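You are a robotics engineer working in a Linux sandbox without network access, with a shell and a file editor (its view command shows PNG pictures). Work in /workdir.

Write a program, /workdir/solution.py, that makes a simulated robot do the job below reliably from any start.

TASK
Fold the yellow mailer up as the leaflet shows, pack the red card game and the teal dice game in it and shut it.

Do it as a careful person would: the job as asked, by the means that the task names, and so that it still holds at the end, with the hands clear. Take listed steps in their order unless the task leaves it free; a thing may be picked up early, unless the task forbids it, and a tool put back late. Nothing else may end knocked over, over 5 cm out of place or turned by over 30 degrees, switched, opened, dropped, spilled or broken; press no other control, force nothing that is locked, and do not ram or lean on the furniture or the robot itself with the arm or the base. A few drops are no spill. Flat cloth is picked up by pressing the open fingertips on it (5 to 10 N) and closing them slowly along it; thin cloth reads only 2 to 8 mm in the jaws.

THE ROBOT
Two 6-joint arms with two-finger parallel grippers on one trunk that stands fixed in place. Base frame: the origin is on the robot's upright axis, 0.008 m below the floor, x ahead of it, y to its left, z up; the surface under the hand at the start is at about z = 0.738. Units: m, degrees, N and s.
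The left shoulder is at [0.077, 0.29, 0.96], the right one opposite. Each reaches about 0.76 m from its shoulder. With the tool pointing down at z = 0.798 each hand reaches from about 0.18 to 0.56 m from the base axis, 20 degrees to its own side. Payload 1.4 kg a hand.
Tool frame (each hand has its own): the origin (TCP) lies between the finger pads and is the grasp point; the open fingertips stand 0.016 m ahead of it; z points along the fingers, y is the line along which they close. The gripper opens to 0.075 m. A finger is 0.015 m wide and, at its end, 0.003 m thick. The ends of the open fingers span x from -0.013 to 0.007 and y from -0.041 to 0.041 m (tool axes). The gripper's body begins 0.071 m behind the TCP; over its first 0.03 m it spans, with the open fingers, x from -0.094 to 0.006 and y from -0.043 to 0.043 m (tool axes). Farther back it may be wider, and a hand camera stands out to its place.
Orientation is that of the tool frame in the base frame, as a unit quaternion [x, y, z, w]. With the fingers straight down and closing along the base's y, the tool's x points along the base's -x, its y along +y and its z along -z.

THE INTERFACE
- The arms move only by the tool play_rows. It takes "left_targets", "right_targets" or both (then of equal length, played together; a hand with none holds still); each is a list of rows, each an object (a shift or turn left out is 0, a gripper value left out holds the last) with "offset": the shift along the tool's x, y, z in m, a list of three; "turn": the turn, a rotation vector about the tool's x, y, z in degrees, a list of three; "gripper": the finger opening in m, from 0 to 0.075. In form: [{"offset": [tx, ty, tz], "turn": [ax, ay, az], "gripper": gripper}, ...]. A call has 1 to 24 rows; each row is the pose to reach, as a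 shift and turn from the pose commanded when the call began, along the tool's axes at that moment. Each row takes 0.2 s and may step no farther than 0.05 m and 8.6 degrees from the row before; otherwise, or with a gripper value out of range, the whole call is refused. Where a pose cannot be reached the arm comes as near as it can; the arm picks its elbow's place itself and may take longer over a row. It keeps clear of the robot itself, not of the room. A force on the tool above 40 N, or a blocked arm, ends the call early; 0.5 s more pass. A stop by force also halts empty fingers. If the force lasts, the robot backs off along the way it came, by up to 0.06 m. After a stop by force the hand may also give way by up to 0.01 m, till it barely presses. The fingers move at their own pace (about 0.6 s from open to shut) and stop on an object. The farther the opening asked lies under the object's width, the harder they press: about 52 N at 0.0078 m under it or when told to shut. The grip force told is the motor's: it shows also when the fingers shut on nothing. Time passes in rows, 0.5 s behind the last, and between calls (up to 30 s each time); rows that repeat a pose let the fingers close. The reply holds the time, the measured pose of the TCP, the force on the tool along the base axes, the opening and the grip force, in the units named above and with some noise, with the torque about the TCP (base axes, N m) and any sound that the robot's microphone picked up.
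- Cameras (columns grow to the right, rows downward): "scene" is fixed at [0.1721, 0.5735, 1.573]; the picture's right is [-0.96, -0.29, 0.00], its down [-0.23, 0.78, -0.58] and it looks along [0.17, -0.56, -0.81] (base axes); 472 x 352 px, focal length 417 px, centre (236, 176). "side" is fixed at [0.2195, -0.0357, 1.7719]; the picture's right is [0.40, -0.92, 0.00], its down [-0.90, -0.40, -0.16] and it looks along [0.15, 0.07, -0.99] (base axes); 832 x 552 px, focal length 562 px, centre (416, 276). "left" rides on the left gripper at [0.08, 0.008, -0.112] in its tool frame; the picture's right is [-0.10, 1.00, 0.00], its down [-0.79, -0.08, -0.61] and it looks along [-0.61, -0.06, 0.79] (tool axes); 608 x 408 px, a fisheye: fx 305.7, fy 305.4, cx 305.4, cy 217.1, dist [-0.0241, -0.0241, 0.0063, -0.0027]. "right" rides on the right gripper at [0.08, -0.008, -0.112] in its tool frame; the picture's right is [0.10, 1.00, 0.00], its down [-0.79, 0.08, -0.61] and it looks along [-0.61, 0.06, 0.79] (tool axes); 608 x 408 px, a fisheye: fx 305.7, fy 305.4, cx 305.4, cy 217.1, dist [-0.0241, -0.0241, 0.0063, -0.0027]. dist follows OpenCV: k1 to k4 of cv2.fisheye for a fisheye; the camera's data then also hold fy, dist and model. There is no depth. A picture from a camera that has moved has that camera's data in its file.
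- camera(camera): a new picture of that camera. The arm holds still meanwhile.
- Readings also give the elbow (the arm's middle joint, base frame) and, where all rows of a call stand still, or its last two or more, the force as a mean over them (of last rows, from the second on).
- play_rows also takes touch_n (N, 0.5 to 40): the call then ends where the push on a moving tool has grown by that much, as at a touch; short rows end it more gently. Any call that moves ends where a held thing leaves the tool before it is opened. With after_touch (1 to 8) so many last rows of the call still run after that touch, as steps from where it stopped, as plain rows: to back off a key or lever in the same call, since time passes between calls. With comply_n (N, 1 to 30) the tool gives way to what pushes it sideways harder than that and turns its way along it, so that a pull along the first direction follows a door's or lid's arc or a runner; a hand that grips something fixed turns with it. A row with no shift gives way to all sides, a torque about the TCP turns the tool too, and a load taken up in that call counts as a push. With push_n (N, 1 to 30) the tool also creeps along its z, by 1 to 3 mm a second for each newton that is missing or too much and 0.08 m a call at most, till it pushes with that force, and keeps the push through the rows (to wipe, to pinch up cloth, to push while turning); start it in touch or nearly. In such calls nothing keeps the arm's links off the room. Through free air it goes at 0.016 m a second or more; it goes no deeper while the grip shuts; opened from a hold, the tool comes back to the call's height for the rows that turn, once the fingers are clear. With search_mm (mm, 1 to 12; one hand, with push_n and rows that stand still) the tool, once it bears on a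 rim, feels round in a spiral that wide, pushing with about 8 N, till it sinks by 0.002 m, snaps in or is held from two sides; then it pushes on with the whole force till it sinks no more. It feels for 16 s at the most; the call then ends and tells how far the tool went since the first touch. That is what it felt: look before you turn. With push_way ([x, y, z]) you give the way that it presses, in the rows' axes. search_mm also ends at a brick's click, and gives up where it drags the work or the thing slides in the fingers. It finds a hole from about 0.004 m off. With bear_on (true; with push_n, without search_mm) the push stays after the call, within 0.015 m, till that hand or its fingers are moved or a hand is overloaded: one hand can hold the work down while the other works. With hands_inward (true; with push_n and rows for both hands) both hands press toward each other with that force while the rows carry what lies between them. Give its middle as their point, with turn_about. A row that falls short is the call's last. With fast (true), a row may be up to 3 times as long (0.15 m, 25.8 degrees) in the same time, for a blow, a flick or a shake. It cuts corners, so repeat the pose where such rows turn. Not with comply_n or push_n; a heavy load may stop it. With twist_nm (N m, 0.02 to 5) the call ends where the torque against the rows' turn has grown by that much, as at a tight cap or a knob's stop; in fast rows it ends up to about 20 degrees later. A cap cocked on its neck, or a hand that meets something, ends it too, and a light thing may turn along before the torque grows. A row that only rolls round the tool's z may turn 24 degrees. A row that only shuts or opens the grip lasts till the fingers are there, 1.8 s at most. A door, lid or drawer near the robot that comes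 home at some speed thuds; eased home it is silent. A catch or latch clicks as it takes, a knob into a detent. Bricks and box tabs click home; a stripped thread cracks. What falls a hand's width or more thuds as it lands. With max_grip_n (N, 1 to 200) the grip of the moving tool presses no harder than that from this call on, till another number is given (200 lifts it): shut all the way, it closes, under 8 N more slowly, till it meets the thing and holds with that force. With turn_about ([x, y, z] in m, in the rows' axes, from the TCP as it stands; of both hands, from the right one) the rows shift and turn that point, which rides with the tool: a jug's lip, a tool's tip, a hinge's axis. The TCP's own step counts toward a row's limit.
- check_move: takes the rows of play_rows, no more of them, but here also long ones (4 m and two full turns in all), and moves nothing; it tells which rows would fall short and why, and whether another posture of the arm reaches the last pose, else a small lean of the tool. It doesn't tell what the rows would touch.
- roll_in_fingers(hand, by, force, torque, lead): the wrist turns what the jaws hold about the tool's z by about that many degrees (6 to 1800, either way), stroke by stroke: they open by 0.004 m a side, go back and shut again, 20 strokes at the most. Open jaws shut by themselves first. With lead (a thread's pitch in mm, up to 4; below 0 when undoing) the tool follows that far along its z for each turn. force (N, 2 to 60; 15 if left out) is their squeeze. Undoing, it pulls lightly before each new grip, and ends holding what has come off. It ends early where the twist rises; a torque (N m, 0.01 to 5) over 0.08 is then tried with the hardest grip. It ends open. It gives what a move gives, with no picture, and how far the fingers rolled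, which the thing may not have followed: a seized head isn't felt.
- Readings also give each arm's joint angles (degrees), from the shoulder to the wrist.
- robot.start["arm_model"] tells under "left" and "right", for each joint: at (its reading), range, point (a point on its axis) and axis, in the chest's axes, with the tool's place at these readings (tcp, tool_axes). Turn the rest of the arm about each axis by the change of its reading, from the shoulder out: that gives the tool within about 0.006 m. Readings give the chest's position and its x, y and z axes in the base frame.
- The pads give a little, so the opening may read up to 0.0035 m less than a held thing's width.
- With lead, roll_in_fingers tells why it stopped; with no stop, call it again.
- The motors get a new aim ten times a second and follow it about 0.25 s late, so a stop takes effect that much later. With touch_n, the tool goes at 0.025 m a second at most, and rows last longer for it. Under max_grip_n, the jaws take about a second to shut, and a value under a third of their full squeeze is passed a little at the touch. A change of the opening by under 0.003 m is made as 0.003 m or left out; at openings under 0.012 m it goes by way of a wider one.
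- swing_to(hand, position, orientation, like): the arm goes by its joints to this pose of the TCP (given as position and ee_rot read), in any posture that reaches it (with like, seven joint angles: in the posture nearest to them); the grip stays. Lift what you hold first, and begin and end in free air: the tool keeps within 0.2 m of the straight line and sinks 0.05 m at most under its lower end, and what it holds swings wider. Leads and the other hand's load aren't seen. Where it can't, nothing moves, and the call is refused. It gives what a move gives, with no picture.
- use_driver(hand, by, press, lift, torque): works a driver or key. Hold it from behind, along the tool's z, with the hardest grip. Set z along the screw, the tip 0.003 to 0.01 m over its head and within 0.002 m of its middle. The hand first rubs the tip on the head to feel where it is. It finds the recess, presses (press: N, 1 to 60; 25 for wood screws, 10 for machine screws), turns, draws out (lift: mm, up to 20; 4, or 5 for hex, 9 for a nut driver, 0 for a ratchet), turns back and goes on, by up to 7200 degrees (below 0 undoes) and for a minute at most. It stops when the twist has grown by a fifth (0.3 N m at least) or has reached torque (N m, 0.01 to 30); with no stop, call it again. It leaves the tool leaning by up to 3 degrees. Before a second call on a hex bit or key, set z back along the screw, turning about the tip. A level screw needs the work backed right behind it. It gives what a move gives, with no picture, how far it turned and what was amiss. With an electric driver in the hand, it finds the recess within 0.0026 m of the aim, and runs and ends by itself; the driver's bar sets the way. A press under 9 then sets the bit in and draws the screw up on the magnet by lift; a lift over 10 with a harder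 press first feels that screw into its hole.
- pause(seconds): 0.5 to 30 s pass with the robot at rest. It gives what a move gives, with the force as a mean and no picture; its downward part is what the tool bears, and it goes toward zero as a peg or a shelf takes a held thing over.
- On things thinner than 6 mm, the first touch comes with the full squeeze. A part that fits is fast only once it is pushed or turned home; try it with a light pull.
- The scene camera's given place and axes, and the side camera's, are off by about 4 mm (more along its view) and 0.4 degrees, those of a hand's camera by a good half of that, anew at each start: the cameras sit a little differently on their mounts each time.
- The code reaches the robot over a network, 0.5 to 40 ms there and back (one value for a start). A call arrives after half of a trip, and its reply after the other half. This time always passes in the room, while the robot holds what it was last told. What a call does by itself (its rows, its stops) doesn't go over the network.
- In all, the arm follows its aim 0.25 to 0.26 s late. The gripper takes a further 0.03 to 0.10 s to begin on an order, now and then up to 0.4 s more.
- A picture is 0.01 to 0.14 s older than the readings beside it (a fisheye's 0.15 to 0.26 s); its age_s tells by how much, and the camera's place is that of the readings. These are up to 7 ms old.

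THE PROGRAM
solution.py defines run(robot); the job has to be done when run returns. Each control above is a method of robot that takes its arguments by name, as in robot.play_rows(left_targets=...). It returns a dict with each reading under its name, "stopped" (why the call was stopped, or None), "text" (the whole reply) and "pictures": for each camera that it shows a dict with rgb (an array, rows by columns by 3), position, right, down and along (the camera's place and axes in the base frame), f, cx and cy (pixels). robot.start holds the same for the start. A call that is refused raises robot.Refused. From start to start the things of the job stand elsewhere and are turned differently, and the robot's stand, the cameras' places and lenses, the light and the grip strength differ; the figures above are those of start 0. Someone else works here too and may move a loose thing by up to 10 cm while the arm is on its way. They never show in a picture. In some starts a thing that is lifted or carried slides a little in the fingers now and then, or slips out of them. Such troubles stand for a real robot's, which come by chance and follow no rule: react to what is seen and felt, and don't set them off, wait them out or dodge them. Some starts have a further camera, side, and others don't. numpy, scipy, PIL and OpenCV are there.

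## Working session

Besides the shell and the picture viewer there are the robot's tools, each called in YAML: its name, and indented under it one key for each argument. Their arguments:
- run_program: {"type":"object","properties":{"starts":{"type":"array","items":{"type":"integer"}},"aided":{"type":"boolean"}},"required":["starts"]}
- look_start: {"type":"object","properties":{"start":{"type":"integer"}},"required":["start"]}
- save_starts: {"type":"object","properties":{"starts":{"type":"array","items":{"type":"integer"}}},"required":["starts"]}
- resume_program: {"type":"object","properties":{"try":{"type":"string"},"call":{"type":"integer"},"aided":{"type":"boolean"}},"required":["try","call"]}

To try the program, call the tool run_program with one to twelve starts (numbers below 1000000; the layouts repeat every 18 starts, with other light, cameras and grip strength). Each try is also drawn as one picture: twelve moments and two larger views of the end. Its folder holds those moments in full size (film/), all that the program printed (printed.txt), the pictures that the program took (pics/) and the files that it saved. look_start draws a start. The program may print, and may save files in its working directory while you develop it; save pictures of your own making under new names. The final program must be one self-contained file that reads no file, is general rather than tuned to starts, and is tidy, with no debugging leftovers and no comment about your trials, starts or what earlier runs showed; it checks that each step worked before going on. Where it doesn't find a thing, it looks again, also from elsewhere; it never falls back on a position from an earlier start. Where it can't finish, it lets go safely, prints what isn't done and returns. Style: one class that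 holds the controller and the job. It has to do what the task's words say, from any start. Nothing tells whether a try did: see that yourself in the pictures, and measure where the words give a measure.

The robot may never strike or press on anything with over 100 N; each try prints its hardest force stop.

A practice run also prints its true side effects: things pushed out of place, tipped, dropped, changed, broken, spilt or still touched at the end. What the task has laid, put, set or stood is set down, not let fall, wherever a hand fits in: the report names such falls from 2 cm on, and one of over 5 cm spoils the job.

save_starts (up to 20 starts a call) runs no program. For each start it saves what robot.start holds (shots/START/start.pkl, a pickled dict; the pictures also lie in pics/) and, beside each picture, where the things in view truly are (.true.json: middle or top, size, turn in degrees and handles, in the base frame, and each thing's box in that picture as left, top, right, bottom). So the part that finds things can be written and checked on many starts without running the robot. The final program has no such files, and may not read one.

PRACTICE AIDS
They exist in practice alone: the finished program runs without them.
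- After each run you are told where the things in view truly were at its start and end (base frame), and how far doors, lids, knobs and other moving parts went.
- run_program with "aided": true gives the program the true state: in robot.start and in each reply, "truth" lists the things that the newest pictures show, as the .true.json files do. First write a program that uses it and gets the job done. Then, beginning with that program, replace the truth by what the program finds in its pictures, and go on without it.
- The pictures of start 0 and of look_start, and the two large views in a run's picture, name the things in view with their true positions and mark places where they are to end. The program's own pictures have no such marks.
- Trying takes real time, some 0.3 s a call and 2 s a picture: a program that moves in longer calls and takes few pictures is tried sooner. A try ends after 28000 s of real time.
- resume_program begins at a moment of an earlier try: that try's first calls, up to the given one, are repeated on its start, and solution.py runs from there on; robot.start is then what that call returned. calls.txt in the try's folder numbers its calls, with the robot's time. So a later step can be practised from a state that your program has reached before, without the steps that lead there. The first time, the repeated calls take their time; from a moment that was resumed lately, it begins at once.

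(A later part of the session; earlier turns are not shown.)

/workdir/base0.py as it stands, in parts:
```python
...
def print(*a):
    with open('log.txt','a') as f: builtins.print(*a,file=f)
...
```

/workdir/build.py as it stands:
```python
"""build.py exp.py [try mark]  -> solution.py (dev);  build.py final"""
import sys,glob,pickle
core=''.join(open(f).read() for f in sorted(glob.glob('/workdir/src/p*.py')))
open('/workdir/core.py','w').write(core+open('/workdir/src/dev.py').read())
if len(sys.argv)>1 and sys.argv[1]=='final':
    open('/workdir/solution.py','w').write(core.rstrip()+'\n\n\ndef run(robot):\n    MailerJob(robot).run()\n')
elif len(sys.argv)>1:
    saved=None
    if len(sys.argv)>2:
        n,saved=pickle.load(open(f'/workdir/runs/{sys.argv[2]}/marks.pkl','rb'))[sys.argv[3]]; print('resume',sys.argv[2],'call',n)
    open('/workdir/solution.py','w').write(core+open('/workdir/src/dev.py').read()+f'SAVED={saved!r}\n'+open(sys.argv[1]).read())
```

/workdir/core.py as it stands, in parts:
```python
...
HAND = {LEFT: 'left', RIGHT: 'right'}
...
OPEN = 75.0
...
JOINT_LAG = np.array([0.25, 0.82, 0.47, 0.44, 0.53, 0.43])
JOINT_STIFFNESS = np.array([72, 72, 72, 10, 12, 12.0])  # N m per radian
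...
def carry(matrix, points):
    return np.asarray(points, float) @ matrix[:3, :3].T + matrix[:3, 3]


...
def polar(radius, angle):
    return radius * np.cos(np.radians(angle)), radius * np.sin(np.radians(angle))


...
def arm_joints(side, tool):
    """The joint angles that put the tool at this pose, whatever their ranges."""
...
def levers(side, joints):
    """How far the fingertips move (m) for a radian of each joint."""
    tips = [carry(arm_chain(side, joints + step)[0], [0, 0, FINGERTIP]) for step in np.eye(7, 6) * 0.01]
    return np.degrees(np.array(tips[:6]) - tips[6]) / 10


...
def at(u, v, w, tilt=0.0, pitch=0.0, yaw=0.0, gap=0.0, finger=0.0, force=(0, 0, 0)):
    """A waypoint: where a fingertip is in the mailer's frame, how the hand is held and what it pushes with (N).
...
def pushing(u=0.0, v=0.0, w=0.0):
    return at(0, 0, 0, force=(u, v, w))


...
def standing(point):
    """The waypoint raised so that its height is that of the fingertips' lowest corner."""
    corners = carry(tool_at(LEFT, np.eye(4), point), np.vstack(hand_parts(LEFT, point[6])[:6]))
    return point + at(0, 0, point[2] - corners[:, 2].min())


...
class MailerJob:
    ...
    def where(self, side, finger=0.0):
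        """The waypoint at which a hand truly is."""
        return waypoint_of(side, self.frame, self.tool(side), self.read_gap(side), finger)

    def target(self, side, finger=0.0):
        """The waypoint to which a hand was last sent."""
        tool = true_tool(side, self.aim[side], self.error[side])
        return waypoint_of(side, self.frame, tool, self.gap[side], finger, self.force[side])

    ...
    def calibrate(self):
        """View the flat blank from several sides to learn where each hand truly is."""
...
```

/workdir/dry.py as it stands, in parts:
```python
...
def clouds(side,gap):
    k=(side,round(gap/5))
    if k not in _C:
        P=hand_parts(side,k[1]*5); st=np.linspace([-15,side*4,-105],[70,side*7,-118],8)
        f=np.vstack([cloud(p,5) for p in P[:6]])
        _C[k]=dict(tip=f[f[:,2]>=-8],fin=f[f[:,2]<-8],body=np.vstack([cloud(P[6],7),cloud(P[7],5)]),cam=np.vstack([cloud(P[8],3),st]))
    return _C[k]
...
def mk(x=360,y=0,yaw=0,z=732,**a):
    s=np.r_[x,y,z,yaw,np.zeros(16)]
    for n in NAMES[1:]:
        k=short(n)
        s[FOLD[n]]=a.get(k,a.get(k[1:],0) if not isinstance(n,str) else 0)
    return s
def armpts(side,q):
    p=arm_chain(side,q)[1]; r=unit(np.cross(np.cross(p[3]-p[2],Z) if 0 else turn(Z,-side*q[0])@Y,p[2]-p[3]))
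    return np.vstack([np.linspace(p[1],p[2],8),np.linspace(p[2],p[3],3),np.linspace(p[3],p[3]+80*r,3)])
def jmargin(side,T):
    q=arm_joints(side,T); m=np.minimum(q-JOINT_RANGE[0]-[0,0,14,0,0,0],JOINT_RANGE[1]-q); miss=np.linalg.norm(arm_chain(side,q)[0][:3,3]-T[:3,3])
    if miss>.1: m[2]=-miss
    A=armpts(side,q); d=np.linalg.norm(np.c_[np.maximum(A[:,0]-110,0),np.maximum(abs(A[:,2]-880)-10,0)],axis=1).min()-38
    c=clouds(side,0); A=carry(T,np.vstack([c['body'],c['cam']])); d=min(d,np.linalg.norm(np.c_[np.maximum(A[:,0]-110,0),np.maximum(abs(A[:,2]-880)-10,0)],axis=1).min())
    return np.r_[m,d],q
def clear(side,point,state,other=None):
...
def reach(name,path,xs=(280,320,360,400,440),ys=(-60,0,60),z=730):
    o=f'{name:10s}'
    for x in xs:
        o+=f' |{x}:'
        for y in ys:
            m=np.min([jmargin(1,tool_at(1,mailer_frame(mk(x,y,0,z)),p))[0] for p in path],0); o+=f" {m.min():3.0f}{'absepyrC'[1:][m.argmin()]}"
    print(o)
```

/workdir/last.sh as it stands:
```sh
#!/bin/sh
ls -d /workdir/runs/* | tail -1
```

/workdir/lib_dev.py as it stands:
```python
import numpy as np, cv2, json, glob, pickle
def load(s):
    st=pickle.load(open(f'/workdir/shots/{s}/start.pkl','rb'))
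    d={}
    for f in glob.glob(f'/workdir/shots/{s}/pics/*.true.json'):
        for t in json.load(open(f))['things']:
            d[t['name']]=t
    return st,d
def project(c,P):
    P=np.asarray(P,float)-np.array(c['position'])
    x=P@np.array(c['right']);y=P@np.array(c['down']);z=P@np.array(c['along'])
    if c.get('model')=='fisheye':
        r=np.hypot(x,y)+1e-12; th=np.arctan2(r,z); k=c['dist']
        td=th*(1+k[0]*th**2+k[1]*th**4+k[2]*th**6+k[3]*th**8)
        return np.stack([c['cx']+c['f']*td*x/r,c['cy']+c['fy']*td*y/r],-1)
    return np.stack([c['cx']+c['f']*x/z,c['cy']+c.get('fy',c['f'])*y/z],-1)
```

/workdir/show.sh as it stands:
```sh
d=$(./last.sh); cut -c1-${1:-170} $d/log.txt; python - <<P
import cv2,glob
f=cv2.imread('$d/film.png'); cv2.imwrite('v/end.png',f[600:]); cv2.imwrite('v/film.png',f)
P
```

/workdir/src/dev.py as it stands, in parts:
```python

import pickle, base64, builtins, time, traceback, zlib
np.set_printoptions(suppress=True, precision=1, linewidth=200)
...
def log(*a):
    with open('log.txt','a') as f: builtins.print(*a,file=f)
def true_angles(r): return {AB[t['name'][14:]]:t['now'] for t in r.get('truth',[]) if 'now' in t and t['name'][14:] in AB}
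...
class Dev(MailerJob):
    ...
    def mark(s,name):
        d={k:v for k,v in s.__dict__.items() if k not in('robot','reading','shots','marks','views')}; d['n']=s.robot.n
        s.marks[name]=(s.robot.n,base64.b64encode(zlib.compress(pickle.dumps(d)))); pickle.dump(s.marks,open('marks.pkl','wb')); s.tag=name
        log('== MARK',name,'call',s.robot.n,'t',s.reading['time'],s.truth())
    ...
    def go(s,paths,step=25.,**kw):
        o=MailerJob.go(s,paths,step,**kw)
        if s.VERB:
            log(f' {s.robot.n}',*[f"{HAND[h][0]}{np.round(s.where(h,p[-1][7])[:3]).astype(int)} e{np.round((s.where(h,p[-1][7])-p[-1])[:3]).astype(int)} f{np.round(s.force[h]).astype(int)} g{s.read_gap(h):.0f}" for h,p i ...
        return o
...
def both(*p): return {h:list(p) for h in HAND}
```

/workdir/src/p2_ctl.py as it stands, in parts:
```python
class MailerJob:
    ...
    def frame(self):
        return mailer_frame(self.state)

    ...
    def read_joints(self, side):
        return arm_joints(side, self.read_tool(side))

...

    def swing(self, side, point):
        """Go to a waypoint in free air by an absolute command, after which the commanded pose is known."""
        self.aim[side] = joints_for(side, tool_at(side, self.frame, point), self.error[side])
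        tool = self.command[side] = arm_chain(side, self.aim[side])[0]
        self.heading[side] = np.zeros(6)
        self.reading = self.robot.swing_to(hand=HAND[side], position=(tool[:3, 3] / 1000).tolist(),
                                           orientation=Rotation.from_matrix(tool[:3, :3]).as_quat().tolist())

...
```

```bash
cd /workdir && ./show.sh
```

```text
 37 l[ 91 154  15] e[ 1 -3  2] f[0 0 0] g30 r[ 89 157  13] e[-1  0 -1] f[0 0 0] g30 M[381 -54 733] -13
 38 l[ 87 155   3] e[-3 -2  1] f[ 0  0 -2] g30 r[ 86 160   2] e[-4  3  0] f[ 0  0 -2] g30 
 39 l[ 89 144   4] e[-1 -4  2] f[ 0 -5 -2] g31 r[ 89 145   4] e[-1 -4  2] f[ 0 -5 -2] g31 M[383 -54 733] -13
 40 l[ 88 144   7] e[-2 -4 -5] f[ 0 -4  0] g30 r[ 89 147  11] e[-1 -1 -1] f[ 0 -4  0] g31 Lbe=2 Rbe=7 M[382 -55 733] -13
 41 l[ 89 143  17] e[-1 -2 -5] f[ 0 -4  0] g30 r[ 89 145  20] e[-1  0 -2] f[ 0 -4  0] g31 Lbe=12 Rbe=17
 42 l[ 89 138  32] e[-1  1 -3] f[ 0 -3  0] g30 r[ 89 140  34] e[-1  2 -2] f[ 0 -3  0] g30 Lbe=28 Rbe=30 M[383 -55 733] -13
 43 l[ 89 129  45] e[-1  1 -1] f[ 0 -2  0] g30 r[ 89 129  48] e[-1  2  1] f[ 0 -2  0] g30 Lbe=44 Rbe=48
 44 l[ 88 165  46] e[-2 -2 -5] f[0 0 0] g30 r[ 89 167  50] e[-1  0 -1] f[0 0 0] g30 Lbe=18 Rbe=20
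== MARK pried call 44 t 50.4 Lbe=18 Rbe=20 M[383 -55 733] -13
 46 r[ 97 160  17] e[0 0 0] f[0 0 0] g0 l[-35  70  20] e[ 1  0 -1] f[0 0 0] g39 
 47 r[ 97 160   7] e[0 0 0] f[0 0 0] g0 l[-37  71   6] e[-1  1  0] f[  0   0 -15] g39 
 48 r[103 133   7] e[3 3 0] f[0 0 0] g0 Rbe=26
 49 r[100 106   7] e[0 1 0] f[ 0 -1  0] g0 Rbe=52
 50 r[100  94   5] e[ 0  2 -3] f[ 0 -1  0] g0 Rbe=60
 51 r[106  88   4] e[ 2  6 -4] f[ 1 -2  0] g0 Rbe=63 M[386 -54 733] -11
 52 r[110  82   4] e[ 6 10 -5] f[ 0 -3  0] g0 back=1 Rbe=65 M[390 -53 733] -9
 53 r[115  74   8] e[11  9 -2] f[ 0 -5  1] g0 Lo=2 Lfe=1 Rbe=64 M[393 -51 736] -7 tilt1
== MARK under call 53 t 64.9 back=1 Lo=2 Lfe=1 Lbe=18 Rbe=64 M[393 -51 736] -7 tilt1
 54 r[112  74  18] e[ 11  12 -11] f[0 0 0] g0 back=2 Lo=5 Lfe=5 Rbe=54 M[394 -50 742] -7 tilt5
 55 r[106  72  31] e[14 10 -6] f[-2  0  2] g0 back=3 Lo=9 Lfe=9 Rbe=47 M[393 -50 748] -7 tilt9
 56 r[96 73 37] e[14 11 -6] f[-6  0  3] g0 Lo=11 Lfe=11 Rbe=45 M[392 -50 752] -8 tilt11
 57 r[75 79 33] e[  4  17 -14] f[-8  0  2] g0 back=2 Lo=10 Lfe=10 Ro=-0 Rbe=46 M[385 -49 750] -11 tilt10
== MARK up call 57 t 69.8 back=2 Lo=10 Lfe=10 Lbe=18 Ro=-0 Rbe=46 M[385 -49 750] -11 tilt10
 58 r[78 81 30] e[ 15  19 -17] f[0 0 0] g0 Lo=9 Lfe=9 Ro=0 M[385 -50 748] -11 tilt9
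 59 r[74 81 33] e[ 19  19 -13] f[-3  0  0] g0 Lo=10 Lfe=10 Ro=-1 Rbe=45 M[384 -50 750] -12 tilt10
 60 r[58 86 21] e[ 10  24 -23] f[-5  0 -1] g0 back=1 Lo=7 Lfe=7 Ro=1 Rbe=51 M[376 -49 745] -16 tilt7
 61 r[51 89 15] e[  7  27 -28] f[-5  0 -2] g0 Lo=5 Lfe=5 Ro=2 Rbe=54 M[372 -48 741] -18 tilt5
 62 r[52 89 15] e[  8  27 -27] f[-5  0 -2] g0 
== MARK over call 62 t 74.5 back=1 Lo=5 Lfe=5 Lbe=18 Ro=2 Rbe=54 M[372 -48 741] -18 tilt5
 63 r[63 83 22] e[  0  21 -25] f[0 0 0] g0 Lo=7 Lfe=7 Ro=-2 Rbe=51 M[377 -47 745] -15 tilt7
 64 r[72 79 23] e[ -7  17 -22] f[0 0 0] g0 Lo=8 Ro=-3 Rbe=50 M[382 -46 745] -13 tilt8
 65 r[88 73 21] e[ -4  11 -16] f[0 0 0] g0 Lo=7 Lfe=6 Ro=-2 Rbe=49 M[391 -47 744] -8 tilt7
 66 r[93 72 10] e[-10  10 -16] f[0 0 0] g0 Lo=3 Lfe=3 Rbe=52 M[393 -47 739] -7 tilt3
== MARK rest call 66 t 77.7 back=1 Lo=3 Lfe=3 Lbe=18 Ro=-2 Rbe=52 M[393 -47 739] -7 tilt3
END t 77.7 calls 66 back=1 Lo=3 Lfe=3 Lbe=18 Ro=-2 Rbe=52 M[393 -47 739] -7 tilt3
```

```bash
cd /workdir
cat > t.py <<'P'
from lib_dev import *
for s in range(18):
    st,d=load(s); m=d['yellow mailer']; c=np.array(m['centre'])*1000; y=m['yaw']+90; a=np.radians(y); R=np.array([[np.cos(a),np.sin(a)],[-np.sin(a),np.cos(a)]])
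    o=f'{s}: ({c[0]:.0f},{c[1]:.0f}) {y:.0f}'
    for n in('red card game','teal dice game'):
        if n in d: g=R@(np.array(d[n]['centre'])*1000-c)[:2]; o+=f" {n[0]}({g[0]:.0f},{g[1]:.0f},{(d[n]['yaw']-y+90)%180-90:.0f})"
    print(o,end=' | ' if s%2==0 else '\n')
P
python t.py
cat > e5.py <<'P'
def experiment(j):
    j.calibrate(); j.mark('cal')
    p=standing(at(90,157,0,5,15,0,30,1))
    j.go(both(p+at(0,0,80),p+at(0,0,12)))
    j.go(both(p+pushing(w=-1.5)),step=10)
    j.go(both(p+at(0,-8.5,0,force=(0,-2,-1.5)),p+at(0,-8.5,0,force=(0,-5,-1.5))),step=5)
    P=[]
    for a in (10,20,35,50):
        c,s=polar(58.5,a); P.append(p+at(0,c-67,s,a/2,force=(0,-4.5+a/25,0)))
    def A(): a=true_angles(j.robot.last); return '%.0f/%.0f'%(a.get(('back ear',1),-99),a.get(('back ear',-1),-99))
    j.go(both(*P),step=6); o=A()
    j.go(both(p+at(0,c-67,s,a/2),p+at(0,5,s,a/2),at(90,158,25,45,15,0,0,1)),step=12); o+='>'+A()
    def arc(a,r=42):
        c,s=polar(1,a); return at(88,90+r*c+4*s,1.5+r*s-4*c,np.interp(a,(60,150),(45,15)),10)
    cur=30
    for top in (90,130,160,185):
        j.go(both(*[arc(a) for a in np.linspace(cur,top,8)]),step=10); t=np.array([0,*polar(1,top+90)])
        o+='  '+A()+'(%.0f)'%np.mean([(j.target(h)-j.where(h))[:3]@t for h in HAND])
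        cur=top*.4; j.go(both(*[arc(a) for a in np.linspace(top,cur,6)],arc(cur,66)),step=15); o+='>'+A()
    log(o); j.mark('ears')
P
python build.py e5.py
```

```text
0: (271,-2) 1 r(100,346,-17) t(78,-274,-87) | 1: (399,39) 7 r(101,294,48) t(28,-337,74)
2: (448,7) -7 r(22,253,4) t(100,-321,-86) | 3: (369,-66) -14 r(-68,367,-39) t(184,-270,-80)
4: (307,66) -3 r(16,363,-88) t(113,-282,1) | 5: (422,-61) -3 r(93,339,25) t(74,-338,-80)
6: (453,-159) -13 r(22,393,33) t(97,-240,83) | 7: (279,-27) 11 r(180,318,-74) t(8,-306,65)
8: (330,31) -10 r(-8,365,-89) t(118,-304,-78) | 9: (404,38) -7 r(13,260,10) t(88,-288,-90)
10: (248,-92) -7 r(60,389,-86) t(112,-270,89) | 11: (329,39) 4 r(136,328,39) t(38,-295,-77)
12: (468,-151) -8 r(2,370,50) t(91,-224,82) | 13: (353,-56) 6 r(88,262,-60) t(43,-311,83)
14: (279,1) -20 r(-88,355,-86) t(170,-291,88) | 15: (302,-163) 1 r(159,376,7) t(57,-274,-88)
16: (316,-16) 0 r(63,360,86) t(135,-325,-76) | 17: (345,-143) -6 r(9,350,-24) t(19,-266,-79)
```

run_program:
  starts: [0,4,7,8,11,13]
  aided: true

```text
start 0: the program ran to its end; ended at 53 s after 36 calls; force stops 0; side effects: none; picture: runs/019_start0/film.png
truly, at the start (base frame, m): yellow mailer middle [0.271, -0.002, 0.74], turned -89.0 degrees; red card game middle [0.365, 0.346, 0.749], turned 164.0 degrees; yellow mailer inside top [0.275, -0.002, 0.741], turned -89.0 degrees; teal dice game middle [0.354, -0.275, 0.75], turned -86.0 degrees; yellow mailer right outer wall middle [0.273, -0.125, 0.74], turned to 0.0 degrees (shut 90.0, open 0.0); yellow mailer left outer wall middle [0.268, 0.121, 0.74], turned to 0.0 degrees (shut 90.0, open 0.0); yellow mailer left wall top middle [0.268, 0.153, 0.74], turned to 0.0 degrees (shut 90.0, open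 0.0); yellow mailer left back ear middle [0.361, 0.118, 0.74], turned to 0.0 degrees (shut 90.0, open 0.0); yellow mailer left inner wall middle [0.267, 0.186, 0.74], turned to 0.0 degrees (shut 90.0, open 0.0); yellow mailer right wall top middle [0.274, -0.158, 0.74], turned to 0.0 degrees (shut 90.0, open 0.0); yellow mailer right front ear middle [0.181, -0.123, 0.74], turned to -0.0 degrees (shut 90.0, open 0.0); yellow mailer right inner wall middle [0.274, -0.191, 0.74], turned to 0.0 degrees (shut 90.0, open 0.0); yellow mailer right back ear middle [0.365, -0.119, 0.74], turned to 0.0 degrees (shut 90.0, open 0.0); yellow mailer front wall middle [0.177, -0.004, 0.74], turned to 0.0 degrees (shut 90.0, open 0.0); yellow mailer left front ear middle [0.176, 0.114, 0.74], turned to -0.0 degrees (shut 90.0, open 0.0); yellow mailer back wall middle [0.364, -0.001, 0.74], turned to -0.0 degrees (shut 90.0, open 0.0)
truly, at the end (base frame, m): yellow mailer middle [0.269, 0.038, 0.74], turned -89.0 degrees; red card game middle [0.365, 0.346, 0.749], turned 164.0 degrees; yellow mailer inside top [0.273, 0.038, 0.741], turned -89.0 degrees; teal dice game middle [0.354, -0.275, 0.75], turned -86.0 degrees; yellow mailer left back ear middle [0.359, 0.157, 0.747], turned to 13.9 degrees (shut 90.0, open 0.0); yellow mailer right back ear middle [0.363, -0.077, 0.75], turned to 20.2 degrees (shut 90.0, open 0.0); yellow mailer back wall middle [0.362, 0.04, 0.74], turned to 0.0 degrees (shut 90.0, open 0.0); yellow mailer right wall top middle [0.272, -0.118, 0.74], turned to -0.1 degrees (shut 90.0, open 0.0); yellow mailer right inner wall middle [0.272, -0.15, 0.74], turned to -0.0 degrees (shut 90.0, open 0.0); yellow mailer right outer wall middle [0.271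, -0.085, 0.74], turned to 0.1 degrees (shut 90.0, open 0.0); yellow mailer left outer wall middle [0.266, 0.161, 0.74], turned to 0.7 degrees (shut 90.0, open 0.0); yellow mailer left lid wing middle [0.454, 0.145, 0.74], turned to 0.0 degrees (shut 90.0, open 0.0); yellow mailer left wall top middle [0.266, 0.194, 0.741], turned to 0.2 degrees (shut 90.0, open 0.0); yellow mailer right lid wing middle [0.458, -0.062, 0.74], turned to 0.0 degrees (shut 90.0, open 0.0); yellow mailer lid middle [0.454, 0.041, 0.74], turned to 0.0 degrees (shut 90.0, open 0.0); yellow mailer left inner wall middle [0.265, 0.226, 0.741], turned to 0.1 degrees (shut 90.0, open 0.0)
truly, parts that move: yellow mailer right outer wall turns from 90 (shut) to 0 (open) degrees: 0 at the start, 0 to 0.1 on the way, 0.1 at the end; yellow mailer left outer wall turns from 90 (shut) to 0 (open) degrees: 0 at the start, 0 to 0.7 on the way, 0.7 at the end; yellow mailer left wall top turns from 90 (shut) to 0 (open) degrees: 0 at the start, 0 to 0.2 on the way, 0.2 at the end; yellow mailer left back ear turns from 90 (shut) to 0 (open) degrees: 0 at the start, 0 to 45.5 on the way, 13.9 at the end; yellow mailer left inner wall turns from 90 (shut) to 0 (open) degrees: 0 at the start, 0 to 0.1 on the way, 0.1 at the end; yellow mailer right wall top turns from 90 (shut) to 0 (open) degrees: 0 at the start, -0.1 to 0 on the way, -0.1 at the end; yellow mailer right front ear turns from 90 (shut) to 0 (open) degrees: -0 at the start, -0 to -0 on the way, 0 at the end; yellow mailer right inner wall turns from 90 (shut) to 0 (open) degrees: 0 at the start, 0 to 0 on the way, -0 at the end

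start 4: the program ran to its end; ended at 54 s after 36 calls; force stops 0; side effects: none; picture: runs/019_start4/film.png
truly, at the start (base frame, m): yellow mailer middle [0.307, 0.066, 0.732], turned -93.0 degrees; red card game middle [0.342, 0.428, 0.742], turned -91.0 degrees; yellow mailer inside top [0.311, 0.066, 0.734], turned -93.0 degrees; teal dice game middle [0.405, -0.222, 0.743], turned 178.0 degrees; yellow mailer right outer wall middle [0.3, -0.057, 0.732], turned to 0.0 degrees (shut 90.0, open 0.0); yellow mailer right wall top middle [0.298, -0.09, 0.732], turned to 0.0 degrees (shut 90.0, open 0.0); yellow mailer right front ear middle [0.208, -0.047, 0.732], turned to -0.0 degrees (shut 90.0, open 0.0); yellow mailer right inner wall middle [0.296, -0.122, 0.732], turned to 0.0 degrees (shut 90.0, open 0.0); yellow mailer right back ear middle [0.392, -0.058, 0.732], turned to 0.0 degrees (shut 90.0, open 0.0); yellow mailer front wall middle [0.214, 0.071, 0.732], turned to 0.0 degrees (shut 90.0, open 0.0); yellow mailer left inner wall middle [0.318, 0.254, 0.732], turned to 0.0 degrees (shut 90.0, open 0.0); yellow mailer left wall top middle [0.316, 0.221, 0.732], turned to 0.0 degrees (shut 90.0, open 0.0); yellow mailer back wall middle [0.401, 0.06, 0.732], turned to -0.0 degrees (shut 90.0, open 0.0); yellow mailer left outer wall middle [0.314, 0.189, 0.732], turned to 0.0 degrees (shut 90.0, open 0.0); yellow mailer left front ear middle [0.222, 0.189, 0.732], turned to -0.0 degrees (shut 90.0, open 0.0); yellow mailer left back ear middle [0.406, 0.179, 0.732], turned to 0.0 degrees (shut 90.0, open 0.0)
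truly, at the end (base frame, m): yellow mailer middle [0.309, 0.088, 0.732], turned -93.0 degrees; red card game middle [0.342, 0.428, 0.742], turned -91.0 degrees; yellow mailer inside top [0.313, 0.087, 0.734], turned -93.0 degrees; teal dice game middle [0.405, -0.222, 0.743], turned 178.0 degrees; yellow mailer left back ear middle [0.407, 0.2, 0.739], turned to 13.9 degrees (shut 90.0, open 0.0); yellow mailer right back ear middle [0.394, -0.034, 0.742], turned to 20.7 degrees (shut 90.0, open 0.0); yellow mailer right wall top middle [0.3, -0.068, 0.732], turned to 0.0 degrees (shut 90.0, open 0.0); yellow mailer left outer wall middle [0.315, 0.21, 0.732], turned to 0.0 degrees (shut 90.0, open 0.0); yellow mailer right outer wall middle [0.302, -0.035, 0.732], turned to 0.0 degrees (shut 90.0, open 0.0); yellow mailer right inner wall middle [0.298, -0.1, 0.732], turned to 0.0 degrees (shut 90.0, open 0.0); yellow mailer left wall top middle [0.317, 0.243, 0.732], turned to 0.0 degrees (shut 90.0, open 0.0); yellow mailer back wall middle [0.402, 0.083, 0.732], turned to -0.0 degrees (shut 90.0, open 0.0); yellow mailer left lid wing middle [0.501, 0.181, 0.732], turned to 0.0 degrees (shut 90.0, open 0.0); yellow mailer right lid wing middle [0.49, -0.026, 0.732], turned to 0.0 degrees (shut 90.0, open 0.0); yellow mailer left inner wall middle [0.319, 0.276, 0.732], turned to 0.0 degrees (shut 90.0, open 0.0); yellow mailer lid middle [0.494, 0.078, 0.732], turned to 0.0 degrees (shut 90.0, open 0.0)
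truly, parts that move: yellow mailer right outer wall turns from 90 (shut) to 0 (open) degrees: 0 at the start, 0 to 0 on the way, 0 at the end; yellow mailer right wall top turns from 90 (shut) to 0 (open) degrees: 0 at the start, 0 to 0 on the way, 0 at the end; yellow mailer right front ear turns from 90 (shut) to 0 (open) degrees: -0 at the start, -0 to -0 on the way, 0 at the end; yellow mailer right inner wall turns from 90 (shut) to 0 (open) degrees: 0 at the start, 0 to 0 on the way, 0 at the end; yellow mailer right back ear turns from 90 (shut) to 0 (open) degrees: 0 at the start, 0 to 48.1 on the way, 20.7 at the end; yellow mailer front wall turns from 90 (shut) to 0 (open) degrees: 0 at the start, 0 to 0 on the way, 0 at the end; yellow mailer left inner wall turns from 90 (shut) to 0 (open) degrees: 0 at the start, 0 to 0 on the way, 0 at the end; yellow mailer left wall top turns from 90 (shut) to 0 (open) degrees: 0 at the start, 0 to 0 on the way, 0 at the end

start 7: the program ran to its end; ended at 54 s after 36 calls; force stops 0; side effects: none; picture: runs/019_start7/film.png
truly, at the start (base frame, m): yellow mailer middle [0.279, -0.027, 0.734], turned -79.0 degrees; red card game middle [0.395, 0.32, 0.744], turned -63.0 degrees; yellow mailer inside top [0.283, -0.026, 0.736], turned -79.0 degrees; teal dice game middle [0.345, -0.326, 0.745], turned -104.0 degrees; yellow mailer right wall top middle [0.309, -0.18, 0.734], turned to 0.0 degrees (shut 90.0, open 0.0); yellow mailer right inner wall middle [0.315, -0.212, 0.734], turned to 0.0 degrees (shut 90.0, open 0.0); yellow mailer right outer wall middle [0.303, -0.148, 0.734], turned to 0.0 degrees (shut 90.0, open 0.0); yellow mailer right back ear middle [0.392,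 -0.126, 0.734], turned to 0.0 degrees (shut 90.0, open 0.0); yellow mailer left back ear middle [0.348, 0.107, 0.734], turned to 0.0 degrees (shut 90.0, open 0.0); yellow mailer left outer wall middle [0.256, 0.094, 0.734], turned to 0.0 degrees (shut 90.0, open 0.0); yellow mailer left wall top middle [0.25, 0.126, 0.734], turned to 0.0 degrees (shut 90.0, open 0.0); yellow mailer right front ear middle [0.211, -0.161, 0.734], turned to -0.0 degrees (shut 90.0, open 0.0); yellow mailer left inner wall middle [0.244, 0.158, 0.734], turned to 0.0 degrees (shut 90.0, open 0.0); yellow mailer right lid wing middle [0.483, -0.093, 0.734], turned to 0.0 degrees (shut 90.0, open 0.0); yellow mailer back wall middle [0.371, -0.009, 0.734], turned to -0.0 degrees (shut 90.0, open 0.0); yellow mailer left lid wing middle [0.443, 0.111, 0.734], turned to 0.0 degrees (shut 90.0, open 0.0)
truly, at the end (base frame, m): yellow mailer middle [0.279, 0.015, 0.734], turned -66.0 degrees; red card game middle [0.395, 0.32, 0.744], turned -63.0 degrees; yellow mailer inside top [0.283, 0.016, 0.736], turned -66.0 degrees; teal dice game middle [0.345, -0.326, 0.745], turned -104.0 degrees; yellow mailer right inner wall middle [0.356, -0.157, 0.734], turned to 0.0 degrees (shut 90.0, open 0.0); yellow mailer right wall top middle [0.343, -0.128, 0.734], turned to 0.0 degrees (shut 90.0, open 0.0); yellow mailer left back ear middle [0.316, 0.159, 0.744], turned to 19.7 degrees (shut 90.0, open 0.0); yellow mailer right outer wall middle [0.329, -0.098, 0.734], turned to -0.0 degrees (shut 90.0, open 0.0); yellow mailer back wall middle [0.365, 0.053, 0.734], turned to -0.0 degrees (shut 90.0, open 0.0); yellow mailer right back ear middle [0.406, -0.043, 0.759], turned to 60.8 degrees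 (shut 90.0, open 0.0); yellow mailer left lid wing middle [0.408, 0.186, 0.734], turned to 0.0 degrees (shut 90.0, open 0.0); yellow mailer left outer wall middle [0.229, 0.127, 0.734], turned to 0.0 degrees (shut 90.0, open 0.0); yellow mailer lid middle [0.448, 0.09, 0.734], turned to 0.0 degrees (shut 90.0, open 0.0); yellow mailer left wall top middle [0.216, 0.157, 0.734], turned to 0.0 degrees (shut 90.0, open 0.0); yellow mailer right front ear middle [0.243, -0.131, 0.734], turned to 0.0 degrees (shut 90.0, open 0.0); yellow mailer left inner wall middle [0.202, 0.186, 0.734], turned to 0.0 degrees (shut 90.0, open 0.0)
truly, parts that move: yellow mailer right wall top turns from 90 (shut) to 0 (open) degrees: 0 at the start, 0 to 0 on the way, 0 at the end; yellow mailer right inner wall turns from 90 (shut) to 0 (open) degrees: 0 at the start, 0 to 0 on the way, 0 at the end; yellow mailer right outer wall turns from 90 (shut) to 0 (open) degrees: 0 at the start, 0 to 0 on the way, -0 at the end; yellow mailer right back ear turns from 90 (shut) to 0 (open) degrees: 0 at the start, 0 to 119.5 on the way, 60.8 at the end; yellow mailer left back ear turns from 90 (shut) to 0 (open) degrees: 0 at the start, 0 to 51.6 on the way, 19.7 at the end; yellow mailer left outer wall turns from 90 (shut) to 0 (open) degrees: 0 at the start, 0 to 0 on the way, 0 at the end; yellow mailer left wall top turns from 90 (shut) to 0 (open) degrees: 0 at the start, 0 to 0 on the way, 0 at the end; yellow mailer right front ear turns from 90 (shut) to 0 (open) degrees: -0 at the start, -0 to -0 on the way, 0 at the end

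start 8: the program ran to its end; ended at 52 s after 36 calls; force stops 0; side effects: none; picture: runs/019_start8/film.png
truly, at the start (base frame, m): yellow mailer middle [0.33, 0.031, 0.738], turned -100.0 degrees; red card game middle [0.386, 0.392, 0.748], turned 81.0 degrees; yellow mailer inside top [0.334, 0.03, 0.74], turned -100.0 degrees; teal dice game middle [0.393, -0.289, 0.749], turned -88.0 degrees; yellow mailer right wall top middle [0.303, -0.123, 0.738], turned to 0.0 degrees (shut 90.0, open 0.0); yellow mailer right outer wall middle [0.309, -0.09, 0.738], turned to 0.0 degrees (shut 90.0, open 0.0); yellow mailer right inner wall middle [0.297, -0.154, 0.738], turned to 0.0 degrees (shut 90.0, open 0.0); yellow mailer right back ear middle [0.4, -0.102, 0.738], turned to 0.0 degrees (shut 90.0, open 0.0); yellow mailer right front ear middle [0.219, -0.07, 0.738], turned to -0.0 degrees (shut 90.0, open 0.0); yellow mailer left front ear middle [0.26, 0.164, 0.738], turned to -0.0 degrees (shut 90.0, open 0.0); yellow mailer left outer wall middle [0.351, 0.152, 0.738], turned to 0.0 degrees (shut 90.0, open 0.0); yellow mailer left wall top middle [0.357, 0.184, 0.738], turned to 0.0 degrees (shut 90.0, open 0.0); yellow mailer left inner wall middle [0.363, 0.216, 0.738], turned to 0.0 degrees (shut 90.0, open 0.0); yellow mailer front wall middle [0.238, 0.047, 0.738], turned to 0.0 degrees (shut 90.0, open 0.0); yellow mailer back wall middle [0.422, 0.015, 0.738], turned to -0.0 degrees (shut 90.0, open 0.0); yellow mailer left back ear middle [0.442, 0.132, 0.738], turned to 0.0 degrees (shut 90.0, open 0.0)
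truly, at the end (base frame, m): yellow mailer middle [0.335, 0.056, 0.738], turned -100.0 degrees; red card game middle [0.386, 0.392, 0.748], turned 81.0 degrees; yellow mailer inside top [0.339, 0.055, 0.74], turned -100.0 degrees; teal dice game middle [0.393, -0.289, 0.749], turned -88.0 degrees; yellow mailer left back ear middle [0.446, 0.156, 0.747], turned to 16.9 degrees (shut 90.0, open 0.0); yellow mailer right back ear middle [0.406, -0.075, 0.749], turned to 21.3 degrees (shut 90.0, open 0.0); yellow mailer right wall top middle [0.309, -0.098, 0.738], turned to 0.0 degrees (shut 90.0, open 0.0); yellow mailer right outer wall middle [0.314, -0.065, 0.738], turned to 0.0 degrees (shut 90.0, open 0.0); yellow mailer left outer wall middle [0.356, 0.177, 0.738], turned to 0.2 degrees (shut 90.0, open 0.0); yellow mailer right inner wall middle [0.303, -0.129, 0.738], turned to 0.0 degrees (shut 90.0, open 0.0); yellow mailer back wall middle [0.427, 0.04, 0.738], turned to -0.0 degrees (shut 90.0, open 0.0); yellow mailer left wall top middle [0.362, 0.21, 0.739], turned to 0.0 degrees (shut 90.0, open 0.0); yellow mailer left lid wing middle [0.537, 0.127, 0.738], turned to 0.0 degrees (shut 90.0, open 0.0); yellow mailer right lid wing middle [0.502, -0.078, 0.738], turned to 0.0 degrees (shut 90.0, open 0.0); yellow mailer left inner wall middle [0.367, 0.241, 0.739], turned to 0.0 degrees (shut 90.0, open 0.0); yellow mailer lid middle [0.518, 0.024, 0.738], turned to 0.0 degrees (shut 90.0, open 0.0)
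truly, parts that move: yellow mailer right wall top turns from 90 (shut) to 0 (open) degrees: 0 at the start, 0 to 0 on the way, 0 at the end; yellow mailer right outer wall turns from 90 (shut) to 0 (open) degrees: 0 at the start, 0 to 0 on the way, 0 at the end; yellow mailer right inner wall turns from 90 (shut) to 0 (open) degrees: 0 at the start, 0 to 0 on the way, 0 at the end; yellow mailer right back ear turns from 90 (shut) to 0 (open) degrees: 0 at the start, 0 to 49.6 on the way, 21.3 at the end; yellow mailer right front ear turns from 90 (shut) to 0 (open) degrees: -0 at the start, -0 to -0 on the way, 0 at the end; yellow mailer left front ear turns from 90 (shut) to 0 (open) degrees: -0 at the start, -0 to -0 on the way, -0 at the end; yellow mailer left outer wall turns from 90 (shut) to 0 (open) degrees: 0 at the start, 0 to 0.2 on the way, 0.2 at the end; yellow mailer left wall top turns from 90 (shut) to 0 (open) degrees: 0 at the start, 0 to 0 on the way, 0 at the end

start 11: the program ran to its end; ended at 53 s after 36 calls; force stops 0; side effects: none; picture: runs/019_start11/film.png
truly, at the start (base frame, m): yellow mailer middle [0.329, 0.039, 0.74], turned -86.0 degrees; red card game middle [0.442, 0.376, 0.75], turned -137.0 degrees; yellow mailer inside top [0.333, 0.04, 0.742], turned -86.0 degrees; teal dice game middle [0.388, -0.253, 0.751], turned -73.0 degrees; yellow mailer left outer wall middle [0.321, 0.162, 0.74], turned to 0.0 degrees (shut 90.0, open 0.0); yellow mailer left wall top middle [0.319, 0.195, 0.74], turned to 0.0 degrees (shut 90.0, open 0.0); yellow mailer left back ear middle [0.413, 0.164, 0.74], turned to 0.0 degrees (shut 90.0, open 0.0); yellow mailer left inner wall middle [0.316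, 0.227, 0.74], turned to 0.0 degrees (shut 90.0, open 0.0); yellow mailer left front ear middle [0.229, 0.151, 0.74], turned to -0.0 degrees (shut 90.0, open 0.0); yellow mailer right front ear middle [0.245, -0.085, 0.74], turned to -0.0 degrees (shut 90.0, open 0.0); yellow mailer right outer wall middle [0.337, -0.083, 0.74], turned to 0.0 degrees (shut 90.0, open 0.0); yellow mailer back wall middle [0.423, 0.046, 0.74], turned to -0.0 degrees (shut 90.0, open 0.0); yellow mailer right wall top middle [0.34, -0.116, 0.74], turned to 0.0 degrees (shut 90.0, open 0.0); yellow mailer front wall middle [0.236, 0.033, 0.74], turned to 0.0 degrees (shut 90.0, open 0.0); yellow mailer left lid wing middle [0.509, 0.156, 0.74], turned to 0.0 degrees (shut 90.0, open 0.0); yellow mailer right inner wall middle [0.342, -0.148, 0.74], turned to 0.0 degrees (shut 90.0, open 0.0)
truly, at the end (base frame, m): yellow mailer middle [0.329, 0.018, 0.74], turned -85.0 degrees; red card game middle [0.442, 0.376, 0.75], turned -137.0 degrees; yellow mailer inside top [0.333, 0.018, 0.742], turned -85.0 degrees; teal dice game middle [0.388, -0.253, 0.751], turned -73.0 degrees; yellow mailer right back ear middle [0.43, -0.092, 0.747], turned to 14.3 degrees (shut 90.0, open 0.0); yellow mailer left back ear middle [0.411, 0.142, 0.748], turned to 16.4 degrees (shut 90.0, open 0.0); yellow mailer right outer wall middle [0.339, -0.105, 0.74], turned to 0.0 degrees (shut 90.0, open 0.0); yellow mailer left wall top middle [0.316, 0.173, 0.74], turned to 0.0 degrees (shut 90.0, open 0.0); yellow mailer left outer wall middle [0.319, 0.141, 0.74], turned to 0.0 degrees (shut 90.0, open 0.0); yellow mailer right wall top middle [0.341, -0.137, 0.74], turned to 0.0 degrees (shut 90.0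, open 0.0); yellow mailer left inner wall middle [0.313, 0.206, 0.74], turned to 0.0 degrees (shut 90.0, open 0.0); yellow mailer back wall middle [0.422, 0.026, 0.74], turned to -0.0 degrees (shut 90.0, open 0.0); yellow mailer right lid wing middle [0.524, -0.07, 0.74], turned to 0.0 degrees (shut 90.0, open 0.0); yellow mailer left lid wing middle [0.507, 0.137, 0.74], turned to 0.0 degrees (shut 90.0, open 0.0); yellow mailer right inner wall middle [0.344, -0.17, 0.74], turned to 0.0 degrees (shut 90.0, open 0.0); yellow mailer lid middle [0.514, 0.033, 0.74], turned to 0.0 degrees (shut 90.0, open 0.0)
truly, parts that move: yellow mailer left outer wall turns from 90 (shut) to 0 (open) degrees: 0 at the start, 0 to 0 on the way, 0 at the end; yellow mailer left wall top turns from 90 (shut) to 0 (open) degrees: 0 at the start, 0 to 0 on the way, 0 at the end; yellow mailer left back ear turns from 90 (shut) to 0 (open) degrees: 0 at the start, 0 to 49.4 on the way, 16.4 at the end; yellow mailer left inner wall turns from 90 (shut) to 0 (open) degrees: 0 at the start, 0 to 0 on the way, 0 at the end; yellow mailer left front ear turns from 90 (shut) to 0 (open) degrees: -0 at the start, -0 to -0 on the way, 0 at the end; yellow mailer right front ear turns from 90 (shut) to 0 (open) degrees: -0 at the start, -0 to -0 on the way, -0 at the end; yellow mailer right outer wall turns from 90 (shut) to 0 (open) degrees: 0 at the start, 0 to 0 on the way, 0 at the end; yellow mailer back wall turns from 90 (shut) to 0 (open) degrees: -0 at the start, -0 to -0 on the way, -0 at the end

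start 13: the program ran to its end; ended at 53 s after 36 calls; force stops 0; side effects: none; picture: runs/019_start13/film.png
truly, at the start (base frame, m): yellow mailer middle [0.353, -0.056, 0.729], turned -84.0 degrees; red card game middle [0.413, 0.214, 0.738], turned -54.0 degrees; yellow mailer inside top [0.357, -0.056, 0.73], turned -84.0 degrees; teal dice game middle [0.428, -0.361, 0.739], turned -91.0 degrees; yellow mailer right inner wall middle [0.371, -0.243, 0.729], turned to 0.0 degrees (shut 90.0, open 0.0); yellow mailer right wall top middle [0.368, -0.211, 0.729], turned to 0.0 degrees (shut 90.0, open 0.0); yellow mailer right front ear middle [0.273, -0.183, 0.729], turned to -0.0 degrees (shut 90.0, open 0.0); yellow mailer left inner wall middle [0.334, 0.131, 0.729], turned to 0.0 degrees (shut 90.0, open 0.0); yellow mailer right outer wall middle [0.365, -0.178, 0.729], turned to 0.0 degrees (shut 90.0, open 0.0); yellow mailer left wall top middle [0.337, 0.099, 0.729], turned to 0.0 degrees (shut 90.0, open 0.0)
truly, at the end (base frame, m): yellow mailer middle [0.355, -0.078, 0.729], turned -85.0 degrees; red card game middle [0.413, 0.214, 0.738], turned -54.0 degrees; yellow mailer inside top [0.359, -0.077, 0.73], turned -85.0 degrees; teal dice game middle [0.428, -0.361, 0.739], turned -91.0 degrees; yellow mailer right back ear middle [0.457, -0.186, 0.736], turned to 14.9 degrees (shut 90.0, open 0.0); yellow mailer left back ear middle [0.436, 0.047, 0.739], turned to 21.6 degrees (shut 90.0, open 0.0); yellow mailer left wall top middle [0.341, 0.078, 0.729], turned to 0.0 degrees (shut 90.0, open 0.0); yellow mailer left outer wall middle [0.344, 0.045, 0.729], turned to 0.0 degrees (shut 90.0, open 0.0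); yellow mailer right outer wall middle [0.366, -0.2, 0.729], turned to 0.0 degrees (shut 90.0, open 0.0); yellow mailer left inner wall middle [0.338, 0.11, 0.729], turned to 0.0 degrees (shut 90.0, open 0.0); yellow mailer back wall middle [0.448, -0.069, 0.729], turned to -0.0 degrees (shut 90.0, open 0.0); yellow mailer right wall top middle [0.368, -0.233, 0.729], turned to 0.0 degrees (shut 90.0, open 0.0); yellow mailer right lid wing middle [0.55, -0.164, 0.729], turned to 0.0 degrees (shut 90.0, open 0.0); yellow mailer left lid wing middle [0.532, 0.042, 0.729], turned to 0.0 degrees (shut 90.0, open 0.0); yellow mailer right inner wall middle [0.371, -0.265, 0.729], turned to 0.0 degrees (shut 90.0, open 0.0); yellow mailer lid middle [0.539, -0.061, 0.729], turned to 0.0 degrees (shut 90.0, open 0.0)
truly, parts that move: yellow mailer right inner wall turns from 90 (shut) to 0 (open) degrees: 0 at the start, 0 to 0 on the way, 0 at the end; yellow mailer right wall top turns from 90 (shut) to 0 (open) degrees: 0 at the start, 0 to 0 on the way, 0 at the end; yellow mailer right front ear turns from 90 (shut) to 0 (open) degrees: -0 at the start, -0 to -0 on the way, -0 at the end; yellow mailer left inner wall turns from 90 (shut) to 0 (open) degrees: 0 at the start, 0 to 0 on the way, 0 at the end; yellow mailer right outer wall turns from 90 (shut) to 0 (open) degrees: 0 at the start, 0 to 0 on the way, 0 at the end; yellow mailer left wall top turns from 90 (shut) to 0 (open) degrees: 0 at the start, 0 to 0 on the way, 0 at the end; yellow mailer left back ear turns from 90 (shut) to 0 (open) degrees: 0 at the start, 0 to 49.8 on the way, 21.6 at the end; yellow mailer left outer wall turns from 90 (shut) to 0 (open) degrees: 0 at the start, 0 to 0 on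 the way, 0 at the end
```

```bash
cd /workdir && for d in runs/019*; do echo $d; grep -v -e '^fit' -e '^  [LR] ' -e 'MARK cal' -e END $d/log.txt | cut -c1-200; done
```

```text
runs/019_start0
46/48>18/19  14/20(-0)>14/20  14/20(-1)>14/20  14/20(0)>14/20  14/20(5)>14/20
== MARK ears call 36 t 52.5 Lo=1 Lbe=14 Rt=-0 Rbe=20 M[269  38 740] 1
runs/019_start11
49/47>20/19  16/14(0)>16/14  16/14(-1)>16/14  16/14(0)>16/14  16/14(4)>16/14
== MARK ears call 36 t 53.0 Lbe=16 Rbe=14 M[329  18 740] 5
runs/019_start13
50/45>21/18  22/15(0)>22/15  22/15(0)>22/15  22/15(1)>22/15  22/15(4)>22/15
== MARK ears call 36 t 53.3 Lbe=22 Rbe=15 M[355 -78 729] 5
runs/019_start4
46/48>18/20  14/21(-0)>14/21  14/21(-0)>14/21  14/21(-0)>14/21  14/21(4)>14/21
== MARK ears call 36 t 53.7 Lbe=14 Rbe=21 M[309  88 732] -3
runs/019_start7
52/47>22/19  22/120(-0)>20/61  20/78(1)>20/61  20/76(-0)>20/61  20/72(3)>20/61
== MARK ears call 36 t 53.6 Lbe=20 Rbe=61 M[279  15 734] 24
runs/019_start8
46/50>19/20  17/21(0)>17/21  17/21(-0)>17/21  17/21(1)>17/21  17/21(4)>17/21
== MARK ears call 36 t 52.4 Lbe=17 Rbe=21 M[335  56 738] -10
```

```bash
cd /workdir
python - <<'P'
s=open('src/p2_ctl.py').read()
s=s.replace('''    def swing(self''','''    def felt(self, side):
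        """The force with which a hand pushes, along its waypoint's axes, from how far its joints give way."""
        share = (self.heading[side] + 1) / 2
        give = arm_joints(side, self.command[side]) - self.read_joints(side)
        give -= (1 - share) * self.lag[side][0] + share * self.lag[side][1]
        yielding = np.degrees(levers(side, self.read_joints(side)) / JOINT_STIFFNESS[:, None])
        force = np.linalg.lstsq(yielding / JOINT_LAG[:, None], give / JOINT_LAG, rcond=None)[0]
        return force @ self.frame[:3, :3] * [1, side, 1]

    def swing(self''')
open('src/p2_ctl.py','w').write(s)
s=open('src/dev.py').read()
s=s.replace("f{np.round(s.force[h]).astype(int)} g","F{s.felt(h)} g")
s=s.replace("builtins.print(*a,file=f)","builtins.print(re.sub(r'(?<=\\S) +',' ',re.sub(r'\\[ +','[',' '.join(map(str,a)))),file=f)").replace("import pickle,","import re, pickle,")
open('src/dev.py','w').write(s)
s=open('dry.py').read()
a=s.index("    A=armpts(side,q); d=np.linalg.norm(np.c_"); b=s.index("    return np.r_[m,d],q")
s=s[:a]+'''    A=armpts(side,q); d=np.linalg.norm(np.c_[np.maximum(A[:,0]-165,0),np.maximum(A[:,2]-870,0)],axis=1).min()-38
    c=clouds(side,0); A=carry(T,np.vstack([c['body'],c['cam']])); d=min(d,np.maximum(A[:,0]-165,A[:,2]-870).min())
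'''+s[b:]
open('dry.py','w').write(s)
P
python build.py; cat > t.py <<'P'
from dry import *
H=standing(at(-20,0,3,35,32,90))
for a,o in((0,(30,5,65)),(30,(30,15,80)),(55,(32,22,90)),(75,(35,28,90))):
    c,s=polar(57,a); clear(-1,at(66+c,91,3+s,*o,40,1),mk(381,-54,-13,back=a),H)
def arc(a):
    c,s=polar(1,a); return at(64+63*c+1.5*s+6,72,1.5+63*s-4*c,55,0)
for a in (30,60,90,125): clear(-1,arc(a),mk(381,-54,-13,back=a),H)
clear(-1,arc(160),mk(381,-54,-13,back=160))
for a in (120,130): clear(1,H,mk(381,-54,-13,back=a))
reach('notch',[at(128,100,3,30,5,65,40,1)]); reach('sweep',[arc(25),arc(90),arc(160)]); reach('hold',[H])
P
python t.py
```

```text
[123  91   3  30   5  65  40   1   0   0   0]  tip:-0Rbe fin:24Rbe body:60Rbe cam:58Ri arm:145 low:26/147 other:113 q [ 12  41 105  15  66 -34]
[115  91  31  30  15  80  40   1   0   0   0]  tip:-1Rw fin:21Rw body:54Rw cam:73Ri arm:142 low:48/167 other:73 q [ 16  30 121   0  73 -42]
[99 91 50 32 22 90 40  1  0  0  0]  tip:0Rw fin:15Rw body:40Rw cam:80Ri arm:110 low:56/172 other:36 q [ 20  23 134 -13  78 -47]
[81 91 58 35 28 90 40  1  0  0  0]  tip:-1Rw fin:9Rw body:28Rw cam:75Ri arm:74 low:58/170 other:18 q [ 23  19 143 -25  82 -42]
[125  72  30  55   0   0   0   0   0   0   0]  tip:-1Rw fin:-1Rw body:7Rw cam:59Rw arm:67 low:37/96 other:140 q [-1 54 94 15 37 20]
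[103  72  54  55   0   0   0   0   0   0   0]  tip:-1lid fin:-0Rw body:1Rw cam:42Rw arm:54 low:61/121 other:133 q [  0  47 102  14  37  21]
[72 72 64 55  0  0  0  0  0  0  0]  tip:0lid fin:0Rw body:0Rw cam:43Rw arm:66 low:72/131 other:107 q [  1  41 111   9  37  23]
[35 72 55 55  0  0  0  0  0  0  0]  tip:0lid fin:7Rw body:26Rw cam:32Rw arm:99 low:63/122 other:78 q [  2  37 122   0  38  25]
[11 72 27 55  0  0  0  0  0  0  0]  tip:1lid fin:12Rw body:20Rbe cam:53Rw arm:92 low:34/93 q [  3  41 128 -10  38  27]
[-20   0   8  35  32  90   0   0   0   0   0]  tip:1floor fin:19floor body:9lid cam:28Lfe arm:-17 low:22/122 q [ 52  38 128 -32  87 -40]
[-20   0   8  35  32  90   0   0   0   0   0]  tip:1floor fin:2lid body:-1lid cam:28Lfe arm:-30 low:22/122 q [ 52  38 128 -32  87 -40]
notch      |280:  66e  59e  54e |320:  65y  63y  60y |360:  64y  62y  60y |400:  53e  57p  55p |440:  32e  43e  46p
sweep      |280:  28C  28C  28C |320:  37y  34y  33y |360:  36y  34y  33y |400:  36y  34y  33y |440:  -9e  -7e -13e
hold       |280: -18C -18C -18C |320:   5C   5C   5C |360:  39C  36e  24e |400:  54e  42e  31e |440:  61e  49e  39e
```

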